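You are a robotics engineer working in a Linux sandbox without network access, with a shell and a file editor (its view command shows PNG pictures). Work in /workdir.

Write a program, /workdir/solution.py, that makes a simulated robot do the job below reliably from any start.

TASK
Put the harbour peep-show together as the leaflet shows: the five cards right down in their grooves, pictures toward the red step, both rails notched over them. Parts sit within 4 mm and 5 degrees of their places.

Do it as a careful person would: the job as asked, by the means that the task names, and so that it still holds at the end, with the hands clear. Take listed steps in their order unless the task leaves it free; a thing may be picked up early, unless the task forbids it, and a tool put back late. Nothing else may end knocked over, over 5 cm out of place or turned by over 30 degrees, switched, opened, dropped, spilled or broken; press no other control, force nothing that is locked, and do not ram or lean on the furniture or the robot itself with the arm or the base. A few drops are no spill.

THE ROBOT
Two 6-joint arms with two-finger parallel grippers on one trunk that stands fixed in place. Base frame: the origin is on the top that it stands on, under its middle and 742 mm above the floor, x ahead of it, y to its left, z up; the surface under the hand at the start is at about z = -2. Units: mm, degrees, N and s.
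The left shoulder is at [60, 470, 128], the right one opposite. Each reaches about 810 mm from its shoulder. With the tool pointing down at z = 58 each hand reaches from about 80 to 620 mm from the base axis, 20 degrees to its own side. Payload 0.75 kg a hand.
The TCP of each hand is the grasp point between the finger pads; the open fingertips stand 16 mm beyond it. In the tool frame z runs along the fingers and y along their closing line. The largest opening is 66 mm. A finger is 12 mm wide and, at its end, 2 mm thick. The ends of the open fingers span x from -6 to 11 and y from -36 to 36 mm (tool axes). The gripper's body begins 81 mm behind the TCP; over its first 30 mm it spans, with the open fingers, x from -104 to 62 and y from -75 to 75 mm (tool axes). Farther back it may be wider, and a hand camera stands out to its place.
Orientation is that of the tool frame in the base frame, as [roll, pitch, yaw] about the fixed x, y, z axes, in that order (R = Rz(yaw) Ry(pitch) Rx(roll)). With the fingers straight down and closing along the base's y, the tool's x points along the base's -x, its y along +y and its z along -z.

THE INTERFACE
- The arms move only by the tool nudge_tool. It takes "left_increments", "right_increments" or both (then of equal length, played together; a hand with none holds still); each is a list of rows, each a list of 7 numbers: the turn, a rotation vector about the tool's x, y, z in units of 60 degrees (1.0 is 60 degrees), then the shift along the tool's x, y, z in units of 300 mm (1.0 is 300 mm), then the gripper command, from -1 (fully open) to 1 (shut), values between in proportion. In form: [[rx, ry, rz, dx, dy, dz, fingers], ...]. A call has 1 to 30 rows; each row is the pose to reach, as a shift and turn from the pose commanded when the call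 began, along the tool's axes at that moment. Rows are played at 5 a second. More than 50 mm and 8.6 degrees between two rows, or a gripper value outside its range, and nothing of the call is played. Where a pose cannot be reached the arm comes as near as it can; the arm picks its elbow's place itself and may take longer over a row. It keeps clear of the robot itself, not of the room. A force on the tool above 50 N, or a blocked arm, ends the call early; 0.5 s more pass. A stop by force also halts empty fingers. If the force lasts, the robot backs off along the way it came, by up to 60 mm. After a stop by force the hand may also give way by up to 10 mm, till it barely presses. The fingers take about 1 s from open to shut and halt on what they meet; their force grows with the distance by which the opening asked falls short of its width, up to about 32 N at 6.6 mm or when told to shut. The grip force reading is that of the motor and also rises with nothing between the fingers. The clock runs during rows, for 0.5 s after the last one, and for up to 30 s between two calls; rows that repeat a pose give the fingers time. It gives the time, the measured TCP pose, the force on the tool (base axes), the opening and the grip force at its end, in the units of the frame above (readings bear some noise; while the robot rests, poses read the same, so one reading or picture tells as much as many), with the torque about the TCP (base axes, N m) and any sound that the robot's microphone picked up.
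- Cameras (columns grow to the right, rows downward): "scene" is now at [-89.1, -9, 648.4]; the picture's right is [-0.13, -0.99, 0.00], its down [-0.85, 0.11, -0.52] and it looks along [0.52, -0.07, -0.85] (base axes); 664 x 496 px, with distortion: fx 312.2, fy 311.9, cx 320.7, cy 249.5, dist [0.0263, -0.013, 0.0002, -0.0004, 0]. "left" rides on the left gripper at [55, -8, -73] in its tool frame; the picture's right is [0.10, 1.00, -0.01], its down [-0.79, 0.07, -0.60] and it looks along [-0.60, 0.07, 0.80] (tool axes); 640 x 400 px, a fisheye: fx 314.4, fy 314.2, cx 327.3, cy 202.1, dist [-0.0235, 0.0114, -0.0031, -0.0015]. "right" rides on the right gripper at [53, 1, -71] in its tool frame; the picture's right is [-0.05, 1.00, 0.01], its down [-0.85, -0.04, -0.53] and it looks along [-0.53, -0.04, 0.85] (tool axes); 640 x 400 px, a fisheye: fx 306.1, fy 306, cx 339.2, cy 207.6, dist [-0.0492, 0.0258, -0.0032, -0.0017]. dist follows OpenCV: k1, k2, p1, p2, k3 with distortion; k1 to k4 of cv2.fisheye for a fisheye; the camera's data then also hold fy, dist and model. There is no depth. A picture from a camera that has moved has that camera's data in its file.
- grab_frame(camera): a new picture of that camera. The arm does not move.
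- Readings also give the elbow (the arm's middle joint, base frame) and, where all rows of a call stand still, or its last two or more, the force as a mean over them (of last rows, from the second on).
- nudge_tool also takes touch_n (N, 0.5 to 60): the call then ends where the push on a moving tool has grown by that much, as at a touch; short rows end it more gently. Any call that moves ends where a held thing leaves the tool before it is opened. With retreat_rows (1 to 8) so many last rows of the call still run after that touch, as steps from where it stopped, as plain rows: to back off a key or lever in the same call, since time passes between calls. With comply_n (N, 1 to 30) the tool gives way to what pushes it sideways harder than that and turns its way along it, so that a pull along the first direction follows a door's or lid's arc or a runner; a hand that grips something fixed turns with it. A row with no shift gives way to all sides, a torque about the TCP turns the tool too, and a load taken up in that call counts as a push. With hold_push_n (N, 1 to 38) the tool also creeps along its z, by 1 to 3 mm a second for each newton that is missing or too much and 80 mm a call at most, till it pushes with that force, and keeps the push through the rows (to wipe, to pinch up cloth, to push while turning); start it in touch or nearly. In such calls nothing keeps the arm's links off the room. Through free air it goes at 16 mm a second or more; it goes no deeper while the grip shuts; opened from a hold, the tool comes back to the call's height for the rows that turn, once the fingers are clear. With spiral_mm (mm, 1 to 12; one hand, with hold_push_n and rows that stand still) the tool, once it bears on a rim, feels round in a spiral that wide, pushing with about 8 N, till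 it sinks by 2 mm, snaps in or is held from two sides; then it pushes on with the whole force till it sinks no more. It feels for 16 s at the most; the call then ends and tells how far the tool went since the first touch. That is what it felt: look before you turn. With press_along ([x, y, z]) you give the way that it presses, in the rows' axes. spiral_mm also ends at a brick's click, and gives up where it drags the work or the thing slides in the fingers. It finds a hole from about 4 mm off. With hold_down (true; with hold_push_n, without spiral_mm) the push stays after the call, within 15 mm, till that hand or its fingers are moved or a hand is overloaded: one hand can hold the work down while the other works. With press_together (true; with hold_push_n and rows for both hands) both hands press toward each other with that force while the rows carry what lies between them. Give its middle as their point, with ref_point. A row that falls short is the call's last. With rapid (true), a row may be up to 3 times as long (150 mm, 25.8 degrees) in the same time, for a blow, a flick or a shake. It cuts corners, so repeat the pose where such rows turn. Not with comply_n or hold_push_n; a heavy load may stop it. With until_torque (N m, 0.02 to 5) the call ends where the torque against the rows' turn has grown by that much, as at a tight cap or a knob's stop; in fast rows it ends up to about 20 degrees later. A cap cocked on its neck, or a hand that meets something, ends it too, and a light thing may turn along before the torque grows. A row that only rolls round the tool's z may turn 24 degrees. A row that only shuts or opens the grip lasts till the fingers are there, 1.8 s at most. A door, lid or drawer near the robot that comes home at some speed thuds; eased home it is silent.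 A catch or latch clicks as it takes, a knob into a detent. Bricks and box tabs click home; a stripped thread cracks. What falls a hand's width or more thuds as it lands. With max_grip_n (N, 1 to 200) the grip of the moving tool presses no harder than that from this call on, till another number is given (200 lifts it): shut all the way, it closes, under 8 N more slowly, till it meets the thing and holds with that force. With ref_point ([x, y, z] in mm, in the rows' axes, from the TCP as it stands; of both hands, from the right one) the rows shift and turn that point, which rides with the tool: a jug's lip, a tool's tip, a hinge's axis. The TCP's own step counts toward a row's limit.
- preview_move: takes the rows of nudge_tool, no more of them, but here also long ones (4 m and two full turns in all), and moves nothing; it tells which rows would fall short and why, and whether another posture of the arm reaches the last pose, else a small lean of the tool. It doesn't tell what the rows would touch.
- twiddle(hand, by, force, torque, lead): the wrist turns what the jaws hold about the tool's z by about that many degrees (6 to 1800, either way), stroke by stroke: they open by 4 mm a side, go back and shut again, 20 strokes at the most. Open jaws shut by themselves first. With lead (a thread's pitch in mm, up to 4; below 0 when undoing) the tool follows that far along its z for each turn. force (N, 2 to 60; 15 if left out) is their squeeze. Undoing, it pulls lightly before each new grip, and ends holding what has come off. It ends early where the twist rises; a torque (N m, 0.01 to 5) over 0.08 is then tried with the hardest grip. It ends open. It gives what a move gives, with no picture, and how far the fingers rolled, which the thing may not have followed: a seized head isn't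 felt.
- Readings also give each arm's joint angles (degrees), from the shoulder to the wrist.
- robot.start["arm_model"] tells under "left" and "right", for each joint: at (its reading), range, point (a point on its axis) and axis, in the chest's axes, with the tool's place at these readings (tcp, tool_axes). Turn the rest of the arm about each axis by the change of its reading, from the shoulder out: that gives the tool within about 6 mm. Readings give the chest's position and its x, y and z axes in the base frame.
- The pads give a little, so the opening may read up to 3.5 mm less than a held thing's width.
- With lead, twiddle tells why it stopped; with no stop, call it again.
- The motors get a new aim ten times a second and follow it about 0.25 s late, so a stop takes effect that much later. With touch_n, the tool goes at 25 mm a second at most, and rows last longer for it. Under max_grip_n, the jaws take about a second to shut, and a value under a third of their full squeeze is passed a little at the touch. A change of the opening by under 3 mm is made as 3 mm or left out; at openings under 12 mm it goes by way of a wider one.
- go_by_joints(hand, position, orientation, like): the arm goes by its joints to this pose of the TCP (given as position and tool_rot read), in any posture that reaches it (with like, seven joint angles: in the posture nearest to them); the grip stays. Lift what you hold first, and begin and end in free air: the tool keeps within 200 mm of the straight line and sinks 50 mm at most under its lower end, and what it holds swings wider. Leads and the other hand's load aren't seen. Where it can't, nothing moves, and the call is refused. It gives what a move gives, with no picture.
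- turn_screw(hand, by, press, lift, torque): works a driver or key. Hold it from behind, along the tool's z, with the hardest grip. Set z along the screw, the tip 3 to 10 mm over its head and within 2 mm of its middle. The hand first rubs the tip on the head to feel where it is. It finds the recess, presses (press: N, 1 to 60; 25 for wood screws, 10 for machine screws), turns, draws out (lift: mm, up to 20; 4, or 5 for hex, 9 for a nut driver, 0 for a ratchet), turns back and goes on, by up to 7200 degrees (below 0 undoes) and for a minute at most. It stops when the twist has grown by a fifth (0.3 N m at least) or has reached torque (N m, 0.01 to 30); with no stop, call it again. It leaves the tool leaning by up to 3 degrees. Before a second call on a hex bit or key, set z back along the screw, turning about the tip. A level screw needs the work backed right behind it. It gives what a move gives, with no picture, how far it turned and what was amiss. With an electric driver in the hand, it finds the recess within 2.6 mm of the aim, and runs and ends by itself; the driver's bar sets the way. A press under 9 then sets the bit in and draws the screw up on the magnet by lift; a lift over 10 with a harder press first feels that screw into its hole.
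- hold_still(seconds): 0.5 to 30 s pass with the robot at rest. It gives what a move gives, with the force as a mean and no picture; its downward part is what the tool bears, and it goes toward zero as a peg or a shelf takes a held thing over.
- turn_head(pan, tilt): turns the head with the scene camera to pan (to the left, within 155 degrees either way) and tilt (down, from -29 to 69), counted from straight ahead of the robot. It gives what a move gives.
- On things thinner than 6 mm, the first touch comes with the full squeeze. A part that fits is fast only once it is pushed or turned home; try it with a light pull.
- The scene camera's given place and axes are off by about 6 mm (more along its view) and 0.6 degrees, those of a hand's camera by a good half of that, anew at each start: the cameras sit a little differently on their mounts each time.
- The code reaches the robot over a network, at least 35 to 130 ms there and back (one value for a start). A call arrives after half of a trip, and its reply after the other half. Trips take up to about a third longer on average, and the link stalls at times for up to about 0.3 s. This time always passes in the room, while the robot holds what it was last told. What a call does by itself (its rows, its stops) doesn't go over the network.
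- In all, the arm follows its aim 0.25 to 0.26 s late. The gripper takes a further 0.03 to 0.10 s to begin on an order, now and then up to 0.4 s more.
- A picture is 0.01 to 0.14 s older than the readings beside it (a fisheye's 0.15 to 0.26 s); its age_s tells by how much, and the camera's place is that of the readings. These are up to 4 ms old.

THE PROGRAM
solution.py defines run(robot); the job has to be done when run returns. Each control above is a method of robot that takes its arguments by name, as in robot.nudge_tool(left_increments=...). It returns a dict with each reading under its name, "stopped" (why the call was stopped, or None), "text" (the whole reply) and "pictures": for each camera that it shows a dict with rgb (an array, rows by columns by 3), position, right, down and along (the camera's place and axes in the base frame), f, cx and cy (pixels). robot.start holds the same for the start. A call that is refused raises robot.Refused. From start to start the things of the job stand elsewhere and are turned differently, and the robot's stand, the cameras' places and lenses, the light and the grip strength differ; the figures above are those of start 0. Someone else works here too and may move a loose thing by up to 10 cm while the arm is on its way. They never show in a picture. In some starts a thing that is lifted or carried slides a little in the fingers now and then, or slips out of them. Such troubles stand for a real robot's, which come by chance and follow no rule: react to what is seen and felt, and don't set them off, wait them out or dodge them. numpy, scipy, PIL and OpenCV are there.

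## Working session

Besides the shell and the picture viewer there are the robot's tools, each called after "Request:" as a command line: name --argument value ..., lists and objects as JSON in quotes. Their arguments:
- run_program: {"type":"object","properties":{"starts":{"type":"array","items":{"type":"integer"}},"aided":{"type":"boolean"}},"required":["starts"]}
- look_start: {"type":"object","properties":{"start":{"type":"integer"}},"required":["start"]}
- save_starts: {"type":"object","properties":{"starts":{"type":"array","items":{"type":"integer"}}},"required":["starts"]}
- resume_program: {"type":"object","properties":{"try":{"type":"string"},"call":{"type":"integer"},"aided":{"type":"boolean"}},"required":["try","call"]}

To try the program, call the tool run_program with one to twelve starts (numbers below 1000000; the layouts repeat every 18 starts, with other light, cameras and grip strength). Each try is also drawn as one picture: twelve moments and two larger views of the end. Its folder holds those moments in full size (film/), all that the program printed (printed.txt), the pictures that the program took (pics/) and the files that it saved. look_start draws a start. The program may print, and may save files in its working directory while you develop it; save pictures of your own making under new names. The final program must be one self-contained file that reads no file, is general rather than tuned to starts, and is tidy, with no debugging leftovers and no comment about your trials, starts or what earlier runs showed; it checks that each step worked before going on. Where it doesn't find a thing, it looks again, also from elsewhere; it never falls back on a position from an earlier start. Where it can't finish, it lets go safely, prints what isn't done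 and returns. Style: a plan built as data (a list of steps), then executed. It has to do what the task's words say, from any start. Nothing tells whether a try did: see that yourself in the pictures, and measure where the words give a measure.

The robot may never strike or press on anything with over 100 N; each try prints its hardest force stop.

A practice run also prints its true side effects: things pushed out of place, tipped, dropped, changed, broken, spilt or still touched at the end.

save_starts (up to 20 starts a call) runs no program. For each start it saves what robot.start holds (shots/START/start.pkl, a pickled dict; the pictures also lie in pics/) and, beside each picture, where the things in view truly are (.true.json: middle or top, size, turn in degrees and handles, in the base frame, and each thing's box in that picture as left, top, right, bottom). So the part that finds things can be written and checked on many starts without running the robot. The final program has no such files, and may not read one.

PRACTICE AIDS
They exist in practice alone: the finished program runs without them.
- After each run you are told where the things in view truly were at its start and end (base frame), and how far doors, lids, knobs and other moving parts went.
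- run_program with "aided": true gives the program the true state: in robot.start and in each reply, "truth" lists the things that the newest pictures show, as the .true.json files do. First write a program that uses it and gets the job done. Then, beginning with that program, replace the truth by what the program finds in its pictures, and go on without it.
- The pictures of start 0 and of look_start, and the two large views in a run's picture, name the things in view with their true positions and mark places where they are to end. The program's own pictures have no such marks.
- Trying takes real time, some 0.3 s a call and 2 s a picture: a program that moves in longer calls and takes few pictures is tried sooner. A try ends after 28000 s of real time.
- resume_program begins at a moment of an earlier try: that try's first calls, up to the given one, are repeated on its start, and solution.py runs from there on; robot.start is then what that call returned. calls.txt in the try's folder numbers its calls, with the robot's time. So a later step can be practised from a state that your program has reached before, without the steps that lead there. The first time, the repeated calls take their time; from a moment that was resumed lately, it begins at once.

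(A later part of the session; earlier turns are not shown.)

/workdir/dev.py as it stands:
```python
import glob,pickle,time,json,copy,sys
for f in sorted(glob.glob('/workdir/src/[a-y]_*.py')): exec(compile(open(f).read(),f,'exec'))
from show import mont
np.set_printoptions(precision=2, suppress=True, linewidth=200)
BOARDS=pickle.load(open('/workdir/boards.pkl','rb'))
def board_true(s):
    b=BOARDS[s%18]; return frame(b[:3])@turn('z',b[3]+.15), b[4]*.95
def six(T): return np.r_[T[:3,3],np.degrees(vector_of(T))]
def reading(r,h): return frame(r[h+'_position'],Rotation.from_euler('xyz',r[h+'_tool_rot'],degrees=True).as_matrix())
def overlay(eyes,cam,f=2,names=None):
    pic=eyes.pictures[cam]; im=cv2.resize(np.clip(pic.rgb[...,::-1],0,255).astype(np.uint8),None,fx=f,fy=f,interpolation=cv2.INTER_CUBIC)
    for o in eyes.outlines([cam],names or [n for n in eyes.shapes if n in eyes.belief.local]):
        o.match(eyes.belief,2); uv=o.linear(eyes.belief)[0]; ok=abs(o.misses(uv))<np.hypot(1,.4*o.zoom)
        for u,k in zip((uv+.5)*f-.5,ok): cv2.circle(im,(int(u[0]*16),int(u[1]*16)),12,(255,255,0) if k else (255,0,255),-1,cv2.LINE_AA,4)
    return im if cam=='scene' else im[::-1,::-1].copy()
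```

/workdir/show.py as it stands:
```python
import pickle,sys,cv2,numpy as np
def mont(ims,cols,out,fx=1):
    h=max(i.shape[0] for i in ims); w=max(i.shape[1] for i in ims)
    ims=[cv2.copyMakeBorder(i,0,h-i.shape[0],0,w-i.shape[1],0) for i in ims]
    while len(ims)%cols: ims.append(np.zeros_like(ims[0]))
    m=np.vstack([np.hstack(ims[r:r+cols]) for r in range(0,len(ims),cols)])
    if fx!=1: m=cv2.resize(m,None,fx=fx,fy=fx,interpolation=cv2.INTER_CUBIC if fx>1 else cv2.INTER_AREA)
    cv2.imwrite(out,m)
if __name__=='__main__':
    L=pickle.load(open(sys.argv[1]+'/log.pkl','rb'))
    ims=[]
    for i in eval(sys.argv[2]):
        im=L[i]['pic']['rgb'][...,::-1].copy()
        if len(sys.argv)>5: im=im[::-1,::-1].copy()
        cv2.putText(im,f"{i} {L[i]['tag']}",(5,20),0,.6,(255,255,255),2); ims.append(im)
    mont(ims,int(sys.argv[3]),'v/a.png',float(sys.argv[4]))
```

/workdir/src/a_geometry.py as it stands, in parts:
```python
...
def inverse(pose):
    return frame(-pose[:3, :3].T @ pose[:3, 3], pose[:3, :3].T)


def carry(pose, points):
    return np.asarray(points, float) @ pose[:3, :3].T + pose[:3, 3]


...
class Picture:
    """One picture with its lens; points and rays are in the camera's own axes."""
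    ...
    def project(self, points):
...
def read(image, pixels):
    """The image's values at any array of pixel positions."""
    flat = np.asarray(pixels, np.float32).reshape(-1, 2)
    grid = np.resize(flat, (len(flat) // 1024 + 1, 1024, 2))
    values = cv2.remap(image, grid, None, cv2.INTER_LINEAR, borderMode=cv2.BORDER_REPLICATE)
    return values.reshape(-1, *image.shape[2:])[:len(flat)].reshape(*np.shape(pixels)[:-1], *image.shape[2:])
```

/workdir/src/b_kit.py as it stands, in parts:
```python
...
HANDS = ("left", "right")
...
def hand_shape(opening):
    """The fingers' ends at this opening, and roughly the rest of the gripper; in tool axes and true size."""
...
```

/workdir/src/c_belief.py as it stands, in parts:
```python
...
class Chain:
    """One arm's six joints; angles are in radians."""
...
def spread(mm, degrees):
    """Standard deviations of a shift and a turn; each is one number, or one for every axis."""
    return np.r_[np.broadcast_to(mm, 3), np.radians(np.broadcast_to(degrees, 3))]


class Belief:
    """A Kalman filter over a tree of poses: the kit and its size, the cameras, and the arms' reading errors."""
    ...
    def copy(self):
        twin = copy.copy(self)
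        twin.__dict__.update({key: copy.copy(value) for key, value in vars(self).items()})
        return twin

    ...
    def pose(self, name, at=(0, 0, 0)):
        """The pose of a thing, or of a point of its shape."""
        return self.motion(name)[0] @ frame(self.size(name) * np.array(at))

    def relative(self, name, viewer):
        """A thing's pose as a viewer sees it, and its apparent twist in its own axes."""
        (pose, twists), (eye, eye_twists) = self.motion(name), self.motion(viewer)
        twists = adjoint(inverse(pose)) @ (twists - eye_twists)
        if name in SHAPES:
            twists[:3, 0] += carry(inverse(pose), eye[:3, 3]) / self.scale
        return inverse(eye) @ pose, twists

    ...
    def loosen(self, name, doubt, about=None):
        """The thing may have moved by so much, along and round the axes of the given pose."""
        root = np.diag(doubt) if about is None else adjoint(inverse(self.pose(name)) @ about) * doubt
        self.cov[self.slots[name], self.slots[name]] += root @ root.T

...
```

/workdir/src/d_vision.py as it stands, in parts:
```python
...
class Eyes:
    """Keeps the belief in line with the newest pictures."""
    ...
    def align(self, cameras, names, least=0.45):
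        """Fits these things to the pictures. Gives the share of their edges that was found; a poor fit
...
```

Request:
run_program --starts '[1]'

```text
start 1: the program ran to its end; ended at 260 s after 249 calls; force stops 0; side effects: none; picture: runs/007_start1/film.png
truly, at the start (base frame, mm): yellow sky card middle [409.0, -236.0, 63.0], turned -89.0 degrees; green hills card middle [208.0, 174.0, 55.0], turned -89.0 degrees; red houses card middle [399.0, 187.0, 57.0], turned -89.0 degrees; blue boat card middle [303.0, -229.0, 59.0], turned -89.0 degrees; purple curtain card middle [303.0, 159.0, 63.0], turned -89.0 degrees; notched rail middle [206.0, -202.0, 22.0], turned 144.0 degrees; notched rail middle [108.0, -237.0, 9.0], turned -38.0 degrees; peep-show board middle [308.0, -32.0, 14.0], turned -89.0 degrees; grooved stage middle [250.0, -34.0, 32.0], turned -89.0 degrees; peep-show leaflet middle [576.0, -51.0, 129.0], turned -89.0 degrees
truly, at the end (base frame, mm): yellow sky card middle [310.0, -33.0, 75.0], turned -89.0 degrees; green hills card middle [283.0, -31.0, 66.0], turned -89.0 degrees; red houses card middle [256.0, -32.0, 69.0], turned -89.0 degrees; blue boat card middle [229.0, -34.0, 71.0], turned -89.0 degrees; purple curtain card middle [202.0, -35.0, 75.0], turned -89.0 degrees; notched rail middle [257.0, -84.0, 126.0], turned 91.0 degrees; notched rail middle [255.0, 16.0, 126.0], turned -89.0 degrees; grooved stage middle [250.0, -34.0, 32.0], turned -89.0 degrees; peep-show board middle [308.0, -32.0, 14.0], turned -89.0 degrees; peep-show leaflet middle [576.0, -51.0, 129.0], turned -89.0 degrees
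yellow [[-0.3, 0.7, -0.9], [-0.1, 0.7, 0.4]]
green [[-0.4, -0.2, 0.8], [-0.7, -0.2, 1.9]]
red [[-0.1, 0.0, 0.0], [0.3, -0.0, 1.9]]
blue [[-0.6, 0.2, 0.9], [-0.5, 0.2, 0.4]]
purple [[-0.0, -0.4, 0.3], [0.2, -0.4, 0.3]]
first rail [[-0.3, -0.7, 2.6], [-0.1, -0.7, 2.8]]
second rail [[-0.3, 0.7, 2.6], [-0.4, 0.7, 2.6]]
cpu 40 looks 56
```

View /workdir/runs/007_start1/film.png

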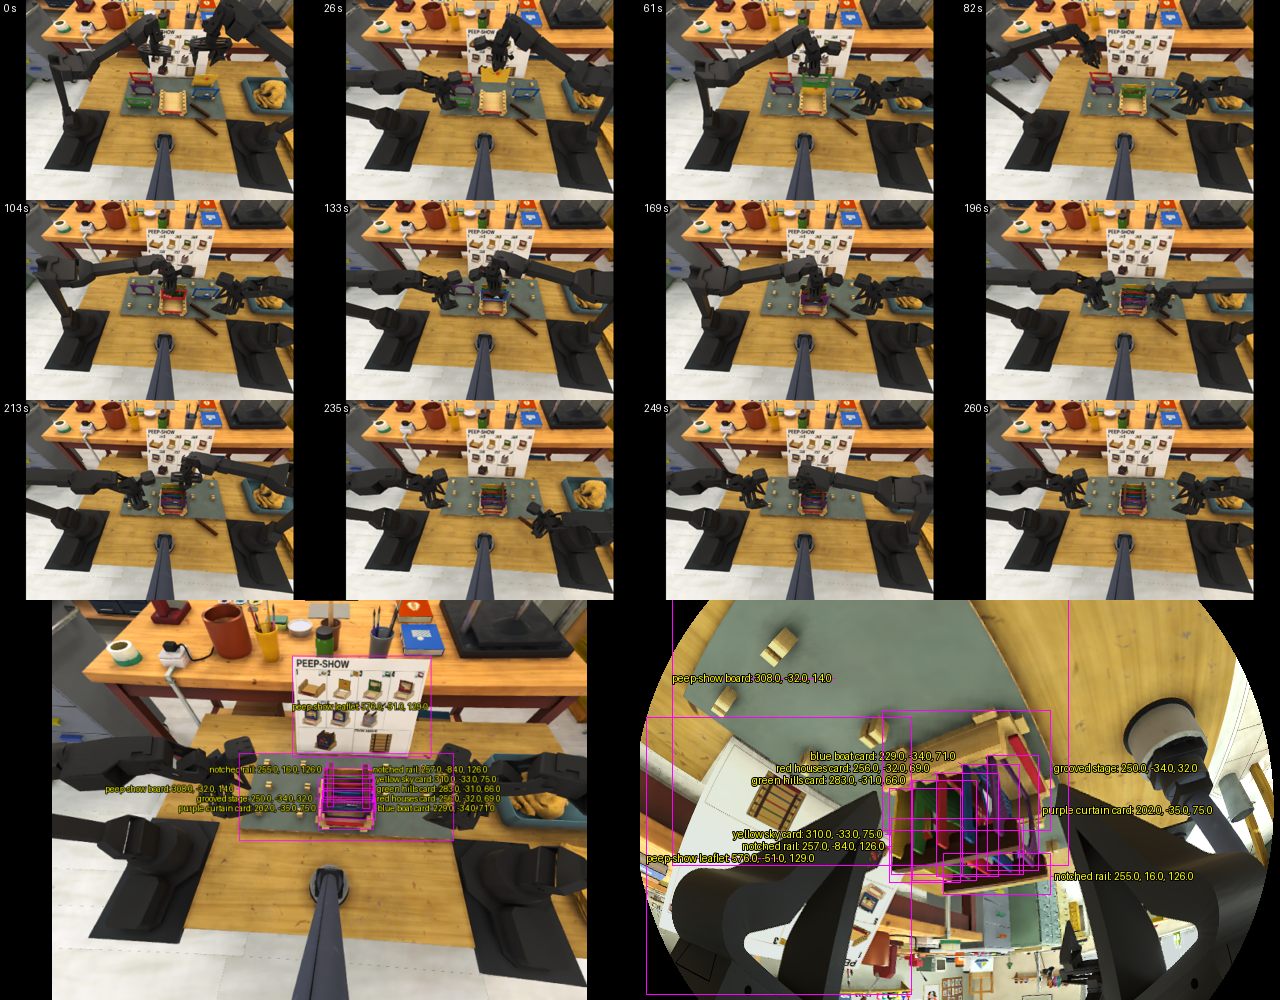

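```bash
cd /workdir; ls runs/007_start1; wc runs/007_start1/log.txt; sed -n '1,75p' runs/007_start1/log.txt | cut -c1-170 | sed 's/  */ /g'; echo ...; tail -32 runs/007_start1/log.txt | sed 's/  */ /g' | cut -c1-130
```

```text
calls.txt
film
film.png
log.txt
looks.pkl
pics
printed.txt
solution.py
  259  5088 24366 runs/007_start1/log.txt
 LOOK 0 ('left', 'right', 'scene') | l:l 1.00 5.5 | r:r 0.95 3.4 | s:s 0.63 5.2
 mv t6 l [167. 160. 208.] err [-1. 1.9 4.8] [-0.8 -0.8 0.1] F [2.8, -4.5, 2.2] o 66.0 trim [-0.4 0.4 -0.2 0.7 0.1 -0.6] 
 mv t6 r [ 173. -221. 209.] err [-0.5 -1.6 4.4] [ 0.9 -0.8 -0.2] F [2.4, 3.7, 2.7] o 66.0 trim [-0.3 0.4 -0.1 0.5 0.1 -0.5] 
 LOOK 1 ('left', 'right', 'scene') | l:l 0.96 0.1 | r:r 0.95 0.1 | l:s 0.66 6.2 | r:s 0.61 9.6 | s:s 0.63 0.1
 al blue 0.84 [-0. -0.2 -0.1 -0. 0.5 0.1]
 al green 0.70 [-0.2 -0.2 0. -0. -0.4 -0. ]
 al purple 0.92 [-0.1 0. 0. -0. -1.5 -0.1]
 al red 0.83 [ 0.1 -0.2 0.1 -0. -0.5 0.1]
 al yellow 0.61 [-0.1 0.1 -0.3 0.1 -0.3 -0.2]
 al first rail 0.17 [-0. -0. 0. 0. 0. -0.]
 al first rail 0.28 [-0. 0. 0. 0. 0. -0.]
 al first rail 0.24 [-0. 0. 0. 0. 0. -0.]
 al first rail 0.90 [ 5.8 -1. 2. -0.5 0.6 0.3]
 al second rail 0.24 [ 0. 0. 0. -0. -0. -0.]
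 al second rail 0.20 [ 0. 0. -0. -0. -0. -0.]
 al second rail 0.25 [ 0. 0. 0. -0. -0. -0.]
 al second rail 0.90 [ -4.4 4.2 -10.8 0.6 0. 1.4]
 mv t13 r [ 412. -234. 187.] err [ 0.7 -0.5 -5.4] [ 0.1 1. -0. ] F [-6.5, -4.3, -2.3] o 36.0 trim [ 0. -0.2 -0.2 0.1 0.1 -0.2] 
 mv t13 l [166. 155. 187.] err [-1.1 0. -3.2] [ 0.3 0.3 -0.3] F [-0.8, 0.2, 2.2] o 66.0 trim [-0.4 0.2 -0.5 0.4 0.3 -0.3] 
 mv t14 r [ 412. -234. 174.] err [-0.1 -0.1 0.6] [ 0.3 -0. 0.3] F [7.8, 3.0, 1.4] o 36.0 trim [ 0.1 -0.1 -0.3 -0.2 0.1 0.2] 
 LOOK 2 ('right',) | r:r 0.99 0.1 | r:s 0.70 2.4
 al yellow 0.50 [ 0.1 -0. 0.3 0.4 0.2 0.1]
 mv t16 r [ 411. -235. 144.] err [ 0.1 0.6 -1. ] [0.2 0.4 0. ] F [1.3, 0.7, 2.5] o 36.0 trim [ 0.2 -0.4 -0. -0.5 -0.1 0.3] 
 LOOK 3 ('right',) | r:r 0.97 0.1 | r:s 0.68 0.4
 al yellow 0.78 [0.1 0.2 0.2 0.1 0.1 0.1]
 mv t18 r [ 412. -235. 114.] err [ 0.5 0.8 -0.1] [-0. -0. -0.1] F [1.6, -0.3, 2.0] o 36.0 trim [ 0.1 -0.5 0.1 -0.5 -0.1 0.2] {'pace': 15}
 grip right 0 -> 2.5 32.9 [ 0.4 1. 1.6 -0.1 0.1 -0.3]
 mv t22 r [ 411. -234. 152.] err [-1.6 -1.1 -0.9] [-0.1 0. 0.2] F [-0.2, 0.2, -3.9] o 2.5 trim [ 0.1 -0.5 0.1 -0.5 -0.1 0.2] {'pace': 20, 'free': False}
 mv t24 r [ 410. -235. 252.] err [-0.7 -0.7 -1.2] [-0.4 -0.1 0.1] F [-5.8, -3.3, -4.4] o 2.5 trim [ 0.1 -0.4 -0.1 -0.2 -0.1 0.2] 
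 mv t26 r [312. -29. 252.] err [ 1.6 0. -1.9] [-0.2 -0.3 -0.3] F [-5.4, -8.3, -5.4] o 2.5 trim [ 0.1 -0.5 -0.2 0.1 0.1 0. ] 
 mv t28 r [312. -29. 177.] err [-0. 1.6 0.7] [-0.3 -0.1 -0. ] F [6.3, 9.3, 2.1] o 2.5 trim [-0.1 -0.9 0.5 0.3 -0.4 -0.2] {'pace': 25}
 LOOK 4 ('left', 'right', 'scene') | l:l 0.92 0.0 | l:s 0.78 1.0 | r:s 0.88 1.3 | s:s 0.76 0.1
 al yellow 0.89 [ 0.1 -0.1 0.2 -0.5 0.1 -0.2]
 mv t31 r [311. -31. 165.] err [ 0.6 -0.3 0.3] [0. 0.1 0. ] F [4.8, 8.2, 1.8] o 2.5 trim [-0. -0.9 0.6 0.2 -0.5 -0.1] {'pace': 8}
 LOOK 5 ('left', 'right', 'scene') | l:l 0.93 0.0 | l:s 0.78 0.2 | r:s 0.90 0.7 | s:s 0.73 0.2
 al yellow 0.91 [-0.2 0.4 0.3 0.2 0.1 0. ]
 miss yellow [[0.2, 0.2, 42.1], [0.2, 0.2, 42.7]]
 mv t34 r [312. -31. 146.] err [-0.7 -0.4 1.2] [ 0.2 -0.3 0.1] F [1.4, 1.1, 3.5] o 2.5 trim [-0. -0.9 0.6 0.2 -0.5 -0.1] {'pace': 5, 'free': False}
 LOOK 6 ('left', 'right', 'scene') | l:l 0.93 0.0 | l:s 0.77 0.1 | r:s 0.93 0.1 | s:s 0.74 0.1
 al yellow 0.83 [ 0.3 -0.2 -0.4 -0.2 -0.2 0. ]
 mv t37 r [312. -31. 117.] err [ 2.8 -0.6 5.9] [ 0.7 -0.7 -0.2] F [3.9, 2.5, 12.7] o 2.5 trim [-0. -0.9 0.6 0.2 -0.5 -0.1] {'pace': 8, 'free': False}
 LOOK 7 ('left', 'right', 'scene') | l:l 0.93 0.0 | l:s 0.75 0.3 | r:s 0.87 0.3 | s:s 0.72 0.1
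 al yellow 0.38 [-0.2 -1.9 1.2 -1.3 0.2 -0.2]
 grip right 16 -> 15.5 0.0 [ 1.7 1.4 4.5 -0.5 0.4 0.2]
 mv t41 r [313. -33. 168.] err [-0.5 -1.7 -0.9] [-0.1 -0.1 -0.2] F [-0.7, -0.3, -4.0] o 15.5 trim [-0. -0.7 0. 0.4 -0.2 -0.3] {'pace': 20}
 LOOK 8 ('left', 'right', 'scene') | l:l 0.93 0.0 | l:s 0.76 0.1 | r:s 0.85 0.7 | s:s 0.72 0.1
 al yellow 0.56 [-4.1 1.9 -1.5 1.2 1.7 0.2]
 miss yellow [[-0.3, 0.7, -0.9], [-0.1, 0.7, 0.4]]
 mv t45 r [ 173. -227. 186.] err [-0.8 -1.5 5.3] [ 1.3 -0.6 0.2] F [2.7, 4.0, 1.9] o 65.3 trim [ 0.1 0.4 -0.2 0.2 0.1 0.1] 
 mv t48 l [210. 169. 186.] err [1.2 0.5 0.3] [-0.1 0.1 0.1] F [-2.2, 2.2, -0.5] o 36.0 trim [-0.1 0.2 -0.4 0.2 0.2 -0.1] 
 mv t48 r [ 173. -227. 186.] err [-0.6 0.6 -3.9] [-0.7 0.1 0.1] F [-2.0, -3.6, -2.7] o 65.3 trim [-0.2 -0.1 -0.3 0.5 0.2 -0.2] 
 mv t49 l [210. 169. 173.] err [ 0.3 -0.8 -0. ] [-0.1 0. -0.1] F [0.5, 0.2, 2.2] o 36.0 trim [-0.1 0.1 -0.3 0.1 0.3 0.1] 
 LOOK 9 ('left',) | l:l 0.99 0.0 | l:s 0.80 1.2
 al green 0.59 [ 0.2 -0.1 0.1 0.1 0.4 0.1]
 mv t50 l [211. 169. 143.] err [-0.5 0.1 0.4] [-0. -0.1 -0. ] F [0.2, 0.6, 3.1] o 36.0 trim [-0.1 0.2 -0.4 0.1 0.3 0. ] 
 LOOK 10 ('left',) | l:l 0.99 0.0 | l:s 0.82 0.2
 al green 0.68 [ 0. 0.1 0.2 -0.5 0.1 0. ]
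 mv t52 l [211. 170. 113.] err [ 0.9 -0.6 0. ] [0.2 0.1 0.3] F [-0.4, -0.3, 1.5] o 36.0 trim [-0.1 -0. -0.1 0.2 0.1 -0.2] {'pace': 15}
 grip left 0 -> 2.3 33.0 [ 1. -0.1 0.6 0.2 -0.1 0.2]
 mv t56 l [212. 170. 152.] err [0.2 1.7 1.7] [-0.5 -0.5 -0.2] F [-0.1, -1.1, -3.9] o 2.3 trim [-0.1 -0. -0.1 0.2 0.1 -0.2] {'pace': 20, 'free': False}
 mv t57 l [212. 171. 251.] err [-1.1 2.8 3.4] [-0.6 -0.5 -0.3] F [0.5, -0.6, -3.5] o 2.3 trim [ 0.1 0.7 -0.4 0.1 0.2 0.2] 
 mv t61 l [285. -37. 251.] err [-0.5 -1.9 -8.6] [ 0.7 0.3 -0.1] F [-4.4, 9.8, -5.6] o 2.3 trim [-0. 0.2 -0.8 0.1 0.4 0.2] 
 mv t62 l [285. -37. 176.] err [-0.3 -0.9 -4.4] [0.8 0.4 0. ] F [4.5, -10.0, 2.8] o 2.3 trim [-0.1 -0.5 -0.2 0.2 -0.2 -0. ] {'pace': 25}
 LOOK 11 ('left', 'right', 'scene') | r:r 0.93 0.1 | l:s 0.86 1.5 | r:s 0.71 0.4 | s:s 0.74 0.1
 al green 0.79 [-0.2 -0.4 -0.1 0. 0.1 0.1]
 mv t65 l [284. -36. 165.] err [ 0.4 -0.6 -0.5] [ 0. -0.2 0.1] F [5.8, -10.4, 1.1] o 2.3 trim [-0.2 -0.6 -0. 0.4 -0.2 -0.2] {'pace': 8}
 LOOK 12 ('left', 'right', 'scene') | r:r 0.93 0.0 | l:s 0.85 0.2 | r:s 0.71 0.0 | s:s 0.75 0.1
 al green 0.77 [-0.1 -0.2 -0.2 -0.1 0. 0. ]
 miss green [[0.6, -0.7, 41.8], [0.5, -0.7, 41.9]]
 mv t68 l [284. -36. 146.] err [0.8 0.5 0.9] [-0.4 0. -0.1] F [0.3, -0.9, 1.4] o 2.3 trim [-0.2 -0.6 -0. 0.4 -0.2 -0.2] {'pace': 5, 'free': False}
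 LOOK 13 ('left', 'right', 'scene') | r:r 0.93 0.0 | l:s 0.86 0.5 | r:s 0.68 0.0 | s:s 0.74 0.0
 al green 0.75 [-0.2 -0.2 -0.2 -0.1 0.2 0.1]
 mv t71 l [284. -36. 117.] err [ 2.1 -0.5 6.3] [-0.8 -0.3 0.1] F [1.4, -0.6, 8.5] o 2.3 trim [-0.2 -0.6 -0. 0.4 -0.2 -0.2] {'pace': 8, 'free': False}
 LOOK 14 ('left', 'right', 'scene') | r:r 0.93 0.0 | l:s 0.84 0.5 | r:s 0.69 0.1 | s:s 0.75 0.1
 al green 0.60 [-1.5 0.5 0.3 0.6 0.9 0.3]
...
 al second rail 0.85 [ 0. -0. -0. -0. 0. 0.]
 mv t229 r [ 101. -248. 54.] err [-0.1 0.7 -0. ] [0.3 0.1 0.1] F [-0.6, 0.4, 3.6] o 36.0 trim [-0.1 -0.4 -0.2 1. 0.4 -0.5] 
 LOOK 49 ('right',) | r:r 1.00 0.0 | r:s 0.75 0.9
 al second rail 0.83 [-0.1 -0. -0.1 -0. -0. 0. ]
 mv t231 r [ 100. -248. 24.] err [ 0.3 -0.2 1.2] [-0.1 0. -0.1] F [-1.2, -0.2, 3.8] o 36.0 trim [-0. -0.2 -0.1 0.9 0. -0.5] {'pace
 grip right 0 -> 10.6 33.4 [-0.3 0.7 0.9 -0. 0. -0. ]
 mv t235 r [ 100. -247. 64.] err [-0. -1.2 1.1] [ 0.7 -0.2 -0.5] F [0.7, 0.5, -5.3] o 10.6 trim [-0. -0.2 -0.1 0.9 0. -0.5] {'pace
 mv t237 r [ 100. -249. 195.] err [-3.5 -2.4 0.3] [0.7 0.3 0.1] F [0.0, 0.8, -4.4] o 10.6 trim [-0.6 0.6 -0.5 0.8 0.2 -1. ] 
 mv t240 r [244. 14. 195.] err [ 3.5 -0.4 -9.1] [-1.2 0.7 0.4] F [-2.2, -8.1, -3.3] o 10.6 trim [-0.2 -0.3 -0.3 0.4 -0.1 -0.2] 
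 mv t242 r [244. 14. 175.] err [ 0.9 1.5 -3.3] [-0.2 0.2 -0.1] F [3.4, 11.3, 2.7] o 10.6 trim [-0.1 -0.9 0.1 0.3 -0.2 -0.1] {'pace
 LOOK 50 ('left', 'right', 'scene') | l:l 0.96 0.0 | l:s 0.74 0.5 | r:s 0.76 1.2 | s:s 0.75 0.1
 al second rail 0.79 [-0. 0.6 -0.1 0.4 0.2 0.1]
 mv t244 r [243. 14. 164.] err [-0.5 1.1 -0.9] [ 0.2 -0.3 -0.1] F [2.8, 11.6, 0.5] o 10.6 trim [-0.2 -0.9 0.1 0.5 0.1 -0.4] {'pace
 LOOK 51 ('left', 'right', 'scene') | l:l 0.96 0.0 | l:s 0.75 0.2 | r:s 0.77 0.3 | s:s 0.74 0.2
 al second rail 0.80 [ 0. 0.2 -0.2 0. -0. -0.1]
 miss second rail [[-1.2, -0.2, 24.4], [-0.7, -0.2, 25.2]]
 mv t246 r [243. 14. 160.] err [-0.3 -0.4 1.5] [-0. 0.2 0.2] F [2.6, 10.3, 1.9] o 10.6 trim [-0.2 -0.9 0.2 0.4 -0.2 -0.2] {'pace':
 LOOK 52 ('left', 'right', 'scene') | l:l 0.96 0.0 | l:s 0.76 0.1 | r:s 0.75 0.3 | s:s 0.73 0.1
 al second rail 0.77 [-0. 0. 0.1 0. -0. 0. ]
 miss second rail [[0.4, -0.4, 23.6], [-0.1, -0.4, 23.2]]
 mv t249 r [243. 14. 145.] err [ 1.1 -0. 1.4] [ 0.2 -0. -0.1] F [0.6, 1.9, 2.3] o 10.6 trim [-0.2 -0.9 0.2 0.4 -0.2 -0.2] {'pace':
 LOOK 53 ('left', 'right', 'scene') | l:l 0.97 0.0 | l:s 0.76 0.2 | r:s 0.76 0.2 | s:s 0.74 0.1
 al second rail 0.61 [ 0.1 0. -0. -0.2 -0.1 -0.1]
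 mv t251 r [243. 14. 132.] err [3.4 0.3 8. ] [ 0.6 -0.6 -0.2] F [2.9, 4.5, 16.2] o 10.6 trim [-0.2 -0.9 0.2 0.4 -0.2 -0.2] {'pace'
 LOOK 54 ('left', 'right', 'scene') | l:l 0.97 0.0 | l:s 0.76 0.1 | r:s 0.72 0.6 | s:s 0.75 0.1
 al second rail 0.57 [-0. -0.1 0. -0.2 -0. -0. ]
 grip right 28 -> 27.6 0.1 [ 3.2 -0.9 5.3 0.3 0.5 -0.1]
 mv t255 r [245. 14. 184.] err [-0.7 -0.4 -0.5] [-0.1 0.3 0.2] F [-2.1, -10.4, -3.5] o 27.6 trim [-0.2 -0.8 0.1 0.3 -0.2 -0. ] {'p
 LOOK 55 ('left', 'right', 'scene') | l:l 0.96 0.0 | r:r 0.81 0.0 | l:s 0.76 0.1 | r:s 0.75 0.5 | s:s 0.74 0.1
 al second rail 0.58 [ 0.2 -3.1 0.4 -0.5 0.1 0.2]
 miss second rail [[-0.3, 0.7, 2.6], [-0.4, 0.7, 2.6]]
 mv t260 r [ 172. -227. 185.] err [-0.1 -1.6 5.4] [ 1.4 -0.6 -0.5] F [1.2, 4.7, 3.0] o 65.6 trim [-0.3 0.4 -0.2 0.6 0.2 -0.6] 
```

```bash
cd /workdir && cat >> dev.py <<'E'
def load(run): return pickle.load(open(glob.glob(f'/workdir/runs/{run}*')[0]+'/looks.pkl','rb'))
def revive(D,k,place=True):
    l=D['looks'][k]; ch={h:Chain(D['start'],h) for h in HANDS}; B=Belief(ch); vars(B).update(copy.deepcopy(l['belief'])); E=Eyes(B)
    for h in HANDS: E.shapes[h]=hand_shape(l['opening'][h])
    E.pictures={c:Picture(dict(d,rgb=cv2.imdecode(d['rgb'],1))) for c,d in l['pics'].items()}
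    if place and 'stage' in B.local:
        for h in HANDS:
            if h in E.pictures and l['gap'][h]>25: E.align([h],[h],.7)
        E.q={c:E.align([c],['board','stage'],.4) for c in E.pictures}
    return E
def raw(E,c,f=1):
    im=cv2.resize(np.clip(E.pictures[c].rgb[...,::-1],0,255).astype(np.uint8),None,fx=f,fy=f,interpolation=cv2.INTER_CUBIC)
    return im if c=='scene' else im[::-1,::-1].copy()
E
sed -i '1i import os; os.environ["OMP_NUM_THREADS"]=os.environ["OPENBLAS_NUM_THREADS"]="1"' dev.py
cat > vw.py <<'E'
# vw.py run "51l 51r 55s" zoom cols [o] [part]
from dev import *
D=load(sys.argv[1]); f=float(sys.argv[3]); ims=[]; ov=len(sys.argv)>5 and sys.argv[5]=='o'; part=sys.argv[6] if len(sys.argv)>6 else None
for w in sys.argv[2].split():
    k=int(w[:-1]); c=dict(l='left',r='right',s='scene')[w[-1]]; E=revive(D,k,ov)
    im=overlay(E,c,f) if ov else raw(E,c,f)
    if part:
        P=E.belief.pose(part,E.shapes[part].corners.mean(0))[:3,3]; uv=E.pictures[c].project(carry(inverse(E.belief.pose(c+' camera')),P))
        if c!='scene': uv=E.pictures[c].size-uv
        im=cv2.getRectSubPix(im,(640,440),tuple(map(float,uv*f)))
    cv2.putText(im,w,(5,20),0,.7,(255,255,255),2); ims.append(im)
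mont(ims,int(sys.argv[4]),'v/a.png')
E
python3 vw.py 007 "50l 55l 50r 55r 7l 7r" 3 3 n "second rail" 2>/dev/null || python3 vw.py 007 "50l 55l 50r 55r 54l 54s" 3 3 n "second rail"
```

```text
(no output)
```

View /workdir/v/a.png

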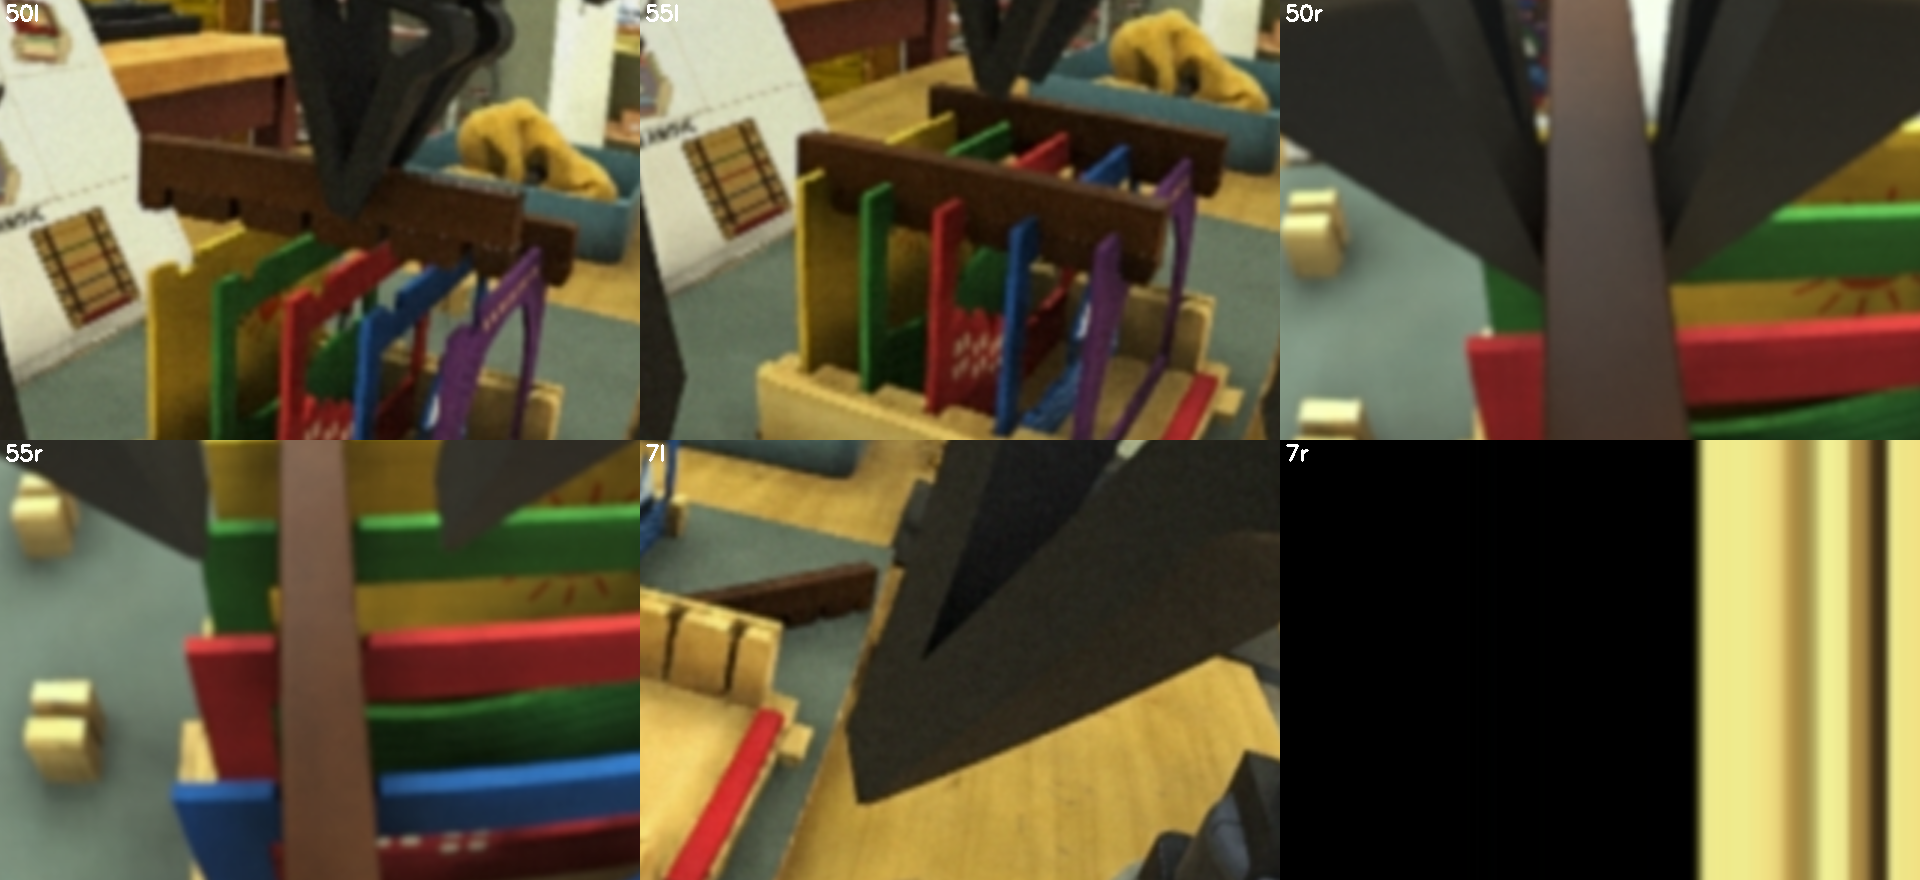

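```bash
cd /workdir && cat > t5.py <<'E'
from dev import *
D=load('007'); ims=[]
def rect(E,c,n,x,ys,zs,flip=False):
    B=E.belief; Y,Z=np.meshgrid(np.arange(*ys,.1),np.arange(*zs,-.1)); P=np.stack([0*Y+x,Y,Z],-1)*B.scale
    im=read(E.pictures[c].rgb,E.pictures[c].project(carry(B.relative(n,c+' camera')[0],P))); im=(255*(np.clip(im,0,255)/255)**.6)[...,::-1].astype(np.uint8).copy()
    for z in range(zs[1],zs[0]):
        if z%3==0:
            r=int((zs[0]-z)*10); cv2.putText(im,str(z),(0,r+4),0,.45,(0,0,255),1); im[r,30::25]=(255,255,0); im[r,31::25]=(255,255,0)
    for y in range(ys[0],ys[1],5): cv2.putText(im,'|'+str(y),(int((y-ys[0])*10)-2,12),0,.4,(0,0,255),1)
    return im
for k,n in ((41,'first rail'),(50,'second rail')):
    E=revive(D,k); print(E.belief.parent[n],E.align(list(E.pictures),[n])); eye=inverse(E.belief.relative(n,'left camera')[0])[:3,3]
    ims.append(rect(E,'left',n,6*np.sign(eye[0]),(-85,85),(32,-5)))
E=revive(D,50); E.belief.loosen('blue',spread(.5,.5)); E.align(list(E.pictures),['blue']); ims.append(rect(E,'right','blue',-1.6,(-85,85),(118,90)))
E=revive(D,8); E.belief.loosen('yellow',spread(2,1)); E.align(list(E.pictures),['yellow']); ims.append(rect(E,'left','yellow',-1.6,(-85,85),(118,90)))
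mont(ims,1,'v/a.png')
E
python3 t5.py
```

```text
board 0.7216494845360825Traceback (most recent call last):
  File "/workdir/t5.py", line 13, in <module>
    ims.append(rect(E,'left',n,6*np.sign(eye[0]),(-85,85),(32,-5)))
               ~~~~^^^^^^^^^^^^^^^^^^^^^^^^^^^^^^^^^^^^^^^^^^^^^^^
  File "/workdir/t5.py", line 5, in rect
    im=read(E.pictures[c].rgb,E.pictures[c].project(carry(B.relative(n,c+' camera')[0],P))); im=(255*(np.clip(im,0,255)/255)**.6)[...,::-1].astype(np.uint8).copy()
            ~~~~~~~~~~^^^
KeyError: 'left'
```

View /workdir/v/a.png

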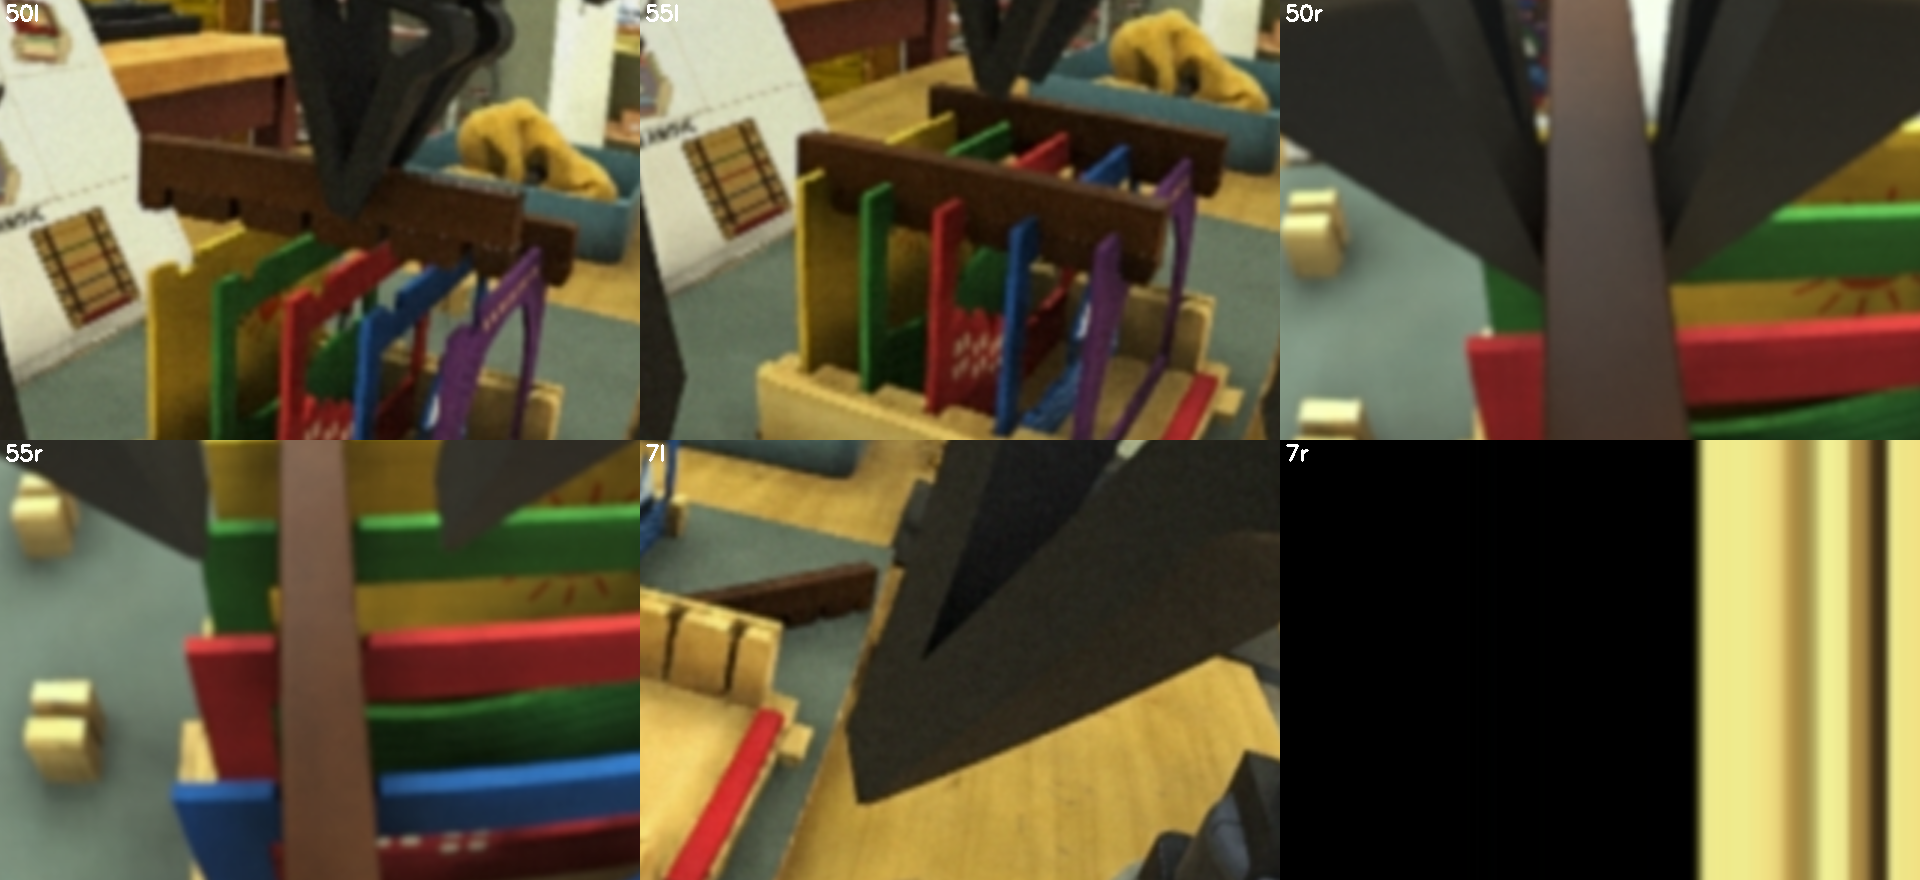

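```bash
cd /workdir && sed -i "s/(41,'first rail')/(42,'first rail')/" t5.py && rm v/a.png && python3 t5.py
```

```text
right 0.7125382262996942
right 0.785234899328859Traceback (most recent call last):
  File "/workdir/t5.py", line 14, in <module>
    E=revive(D,50); E.belief.loosen('blue',spread(.5,.5)); E.align(list(E.pictures),['blue']); ims.append(rect(E,'right','blue',-1.6,(-85,85),(118,90)))
                                                                                                          ~~~~^^^^^^^^^^^^^^^^^^^^^^^^^^^^^^^^^^^^^^^^^
  File "/workdir/t5.py", line 8, in rect
    r=int((zs[0]-z)*10); cv2.putText(im,str(z),(0,r+4),0,.45,(0,0,255),1); im[r,30::25]=(255,255,0); im[r,31::25]=(255,255,0)
                                                                           ~~^^^^^^^^^^
IndexError: index 280 is out of bounds for axis 0 with size 280
```

View /workdir/v/a.png

```text
The path /workdir/v/a.png does not exist. Please provide a valid path.
```

```bash
cd /workdir && sed -i "s/(118,90)/(118,91)/g" t5.py && python3 t5.py
```

```text
right 0.7125382262996942
right 0.785234899328859
```

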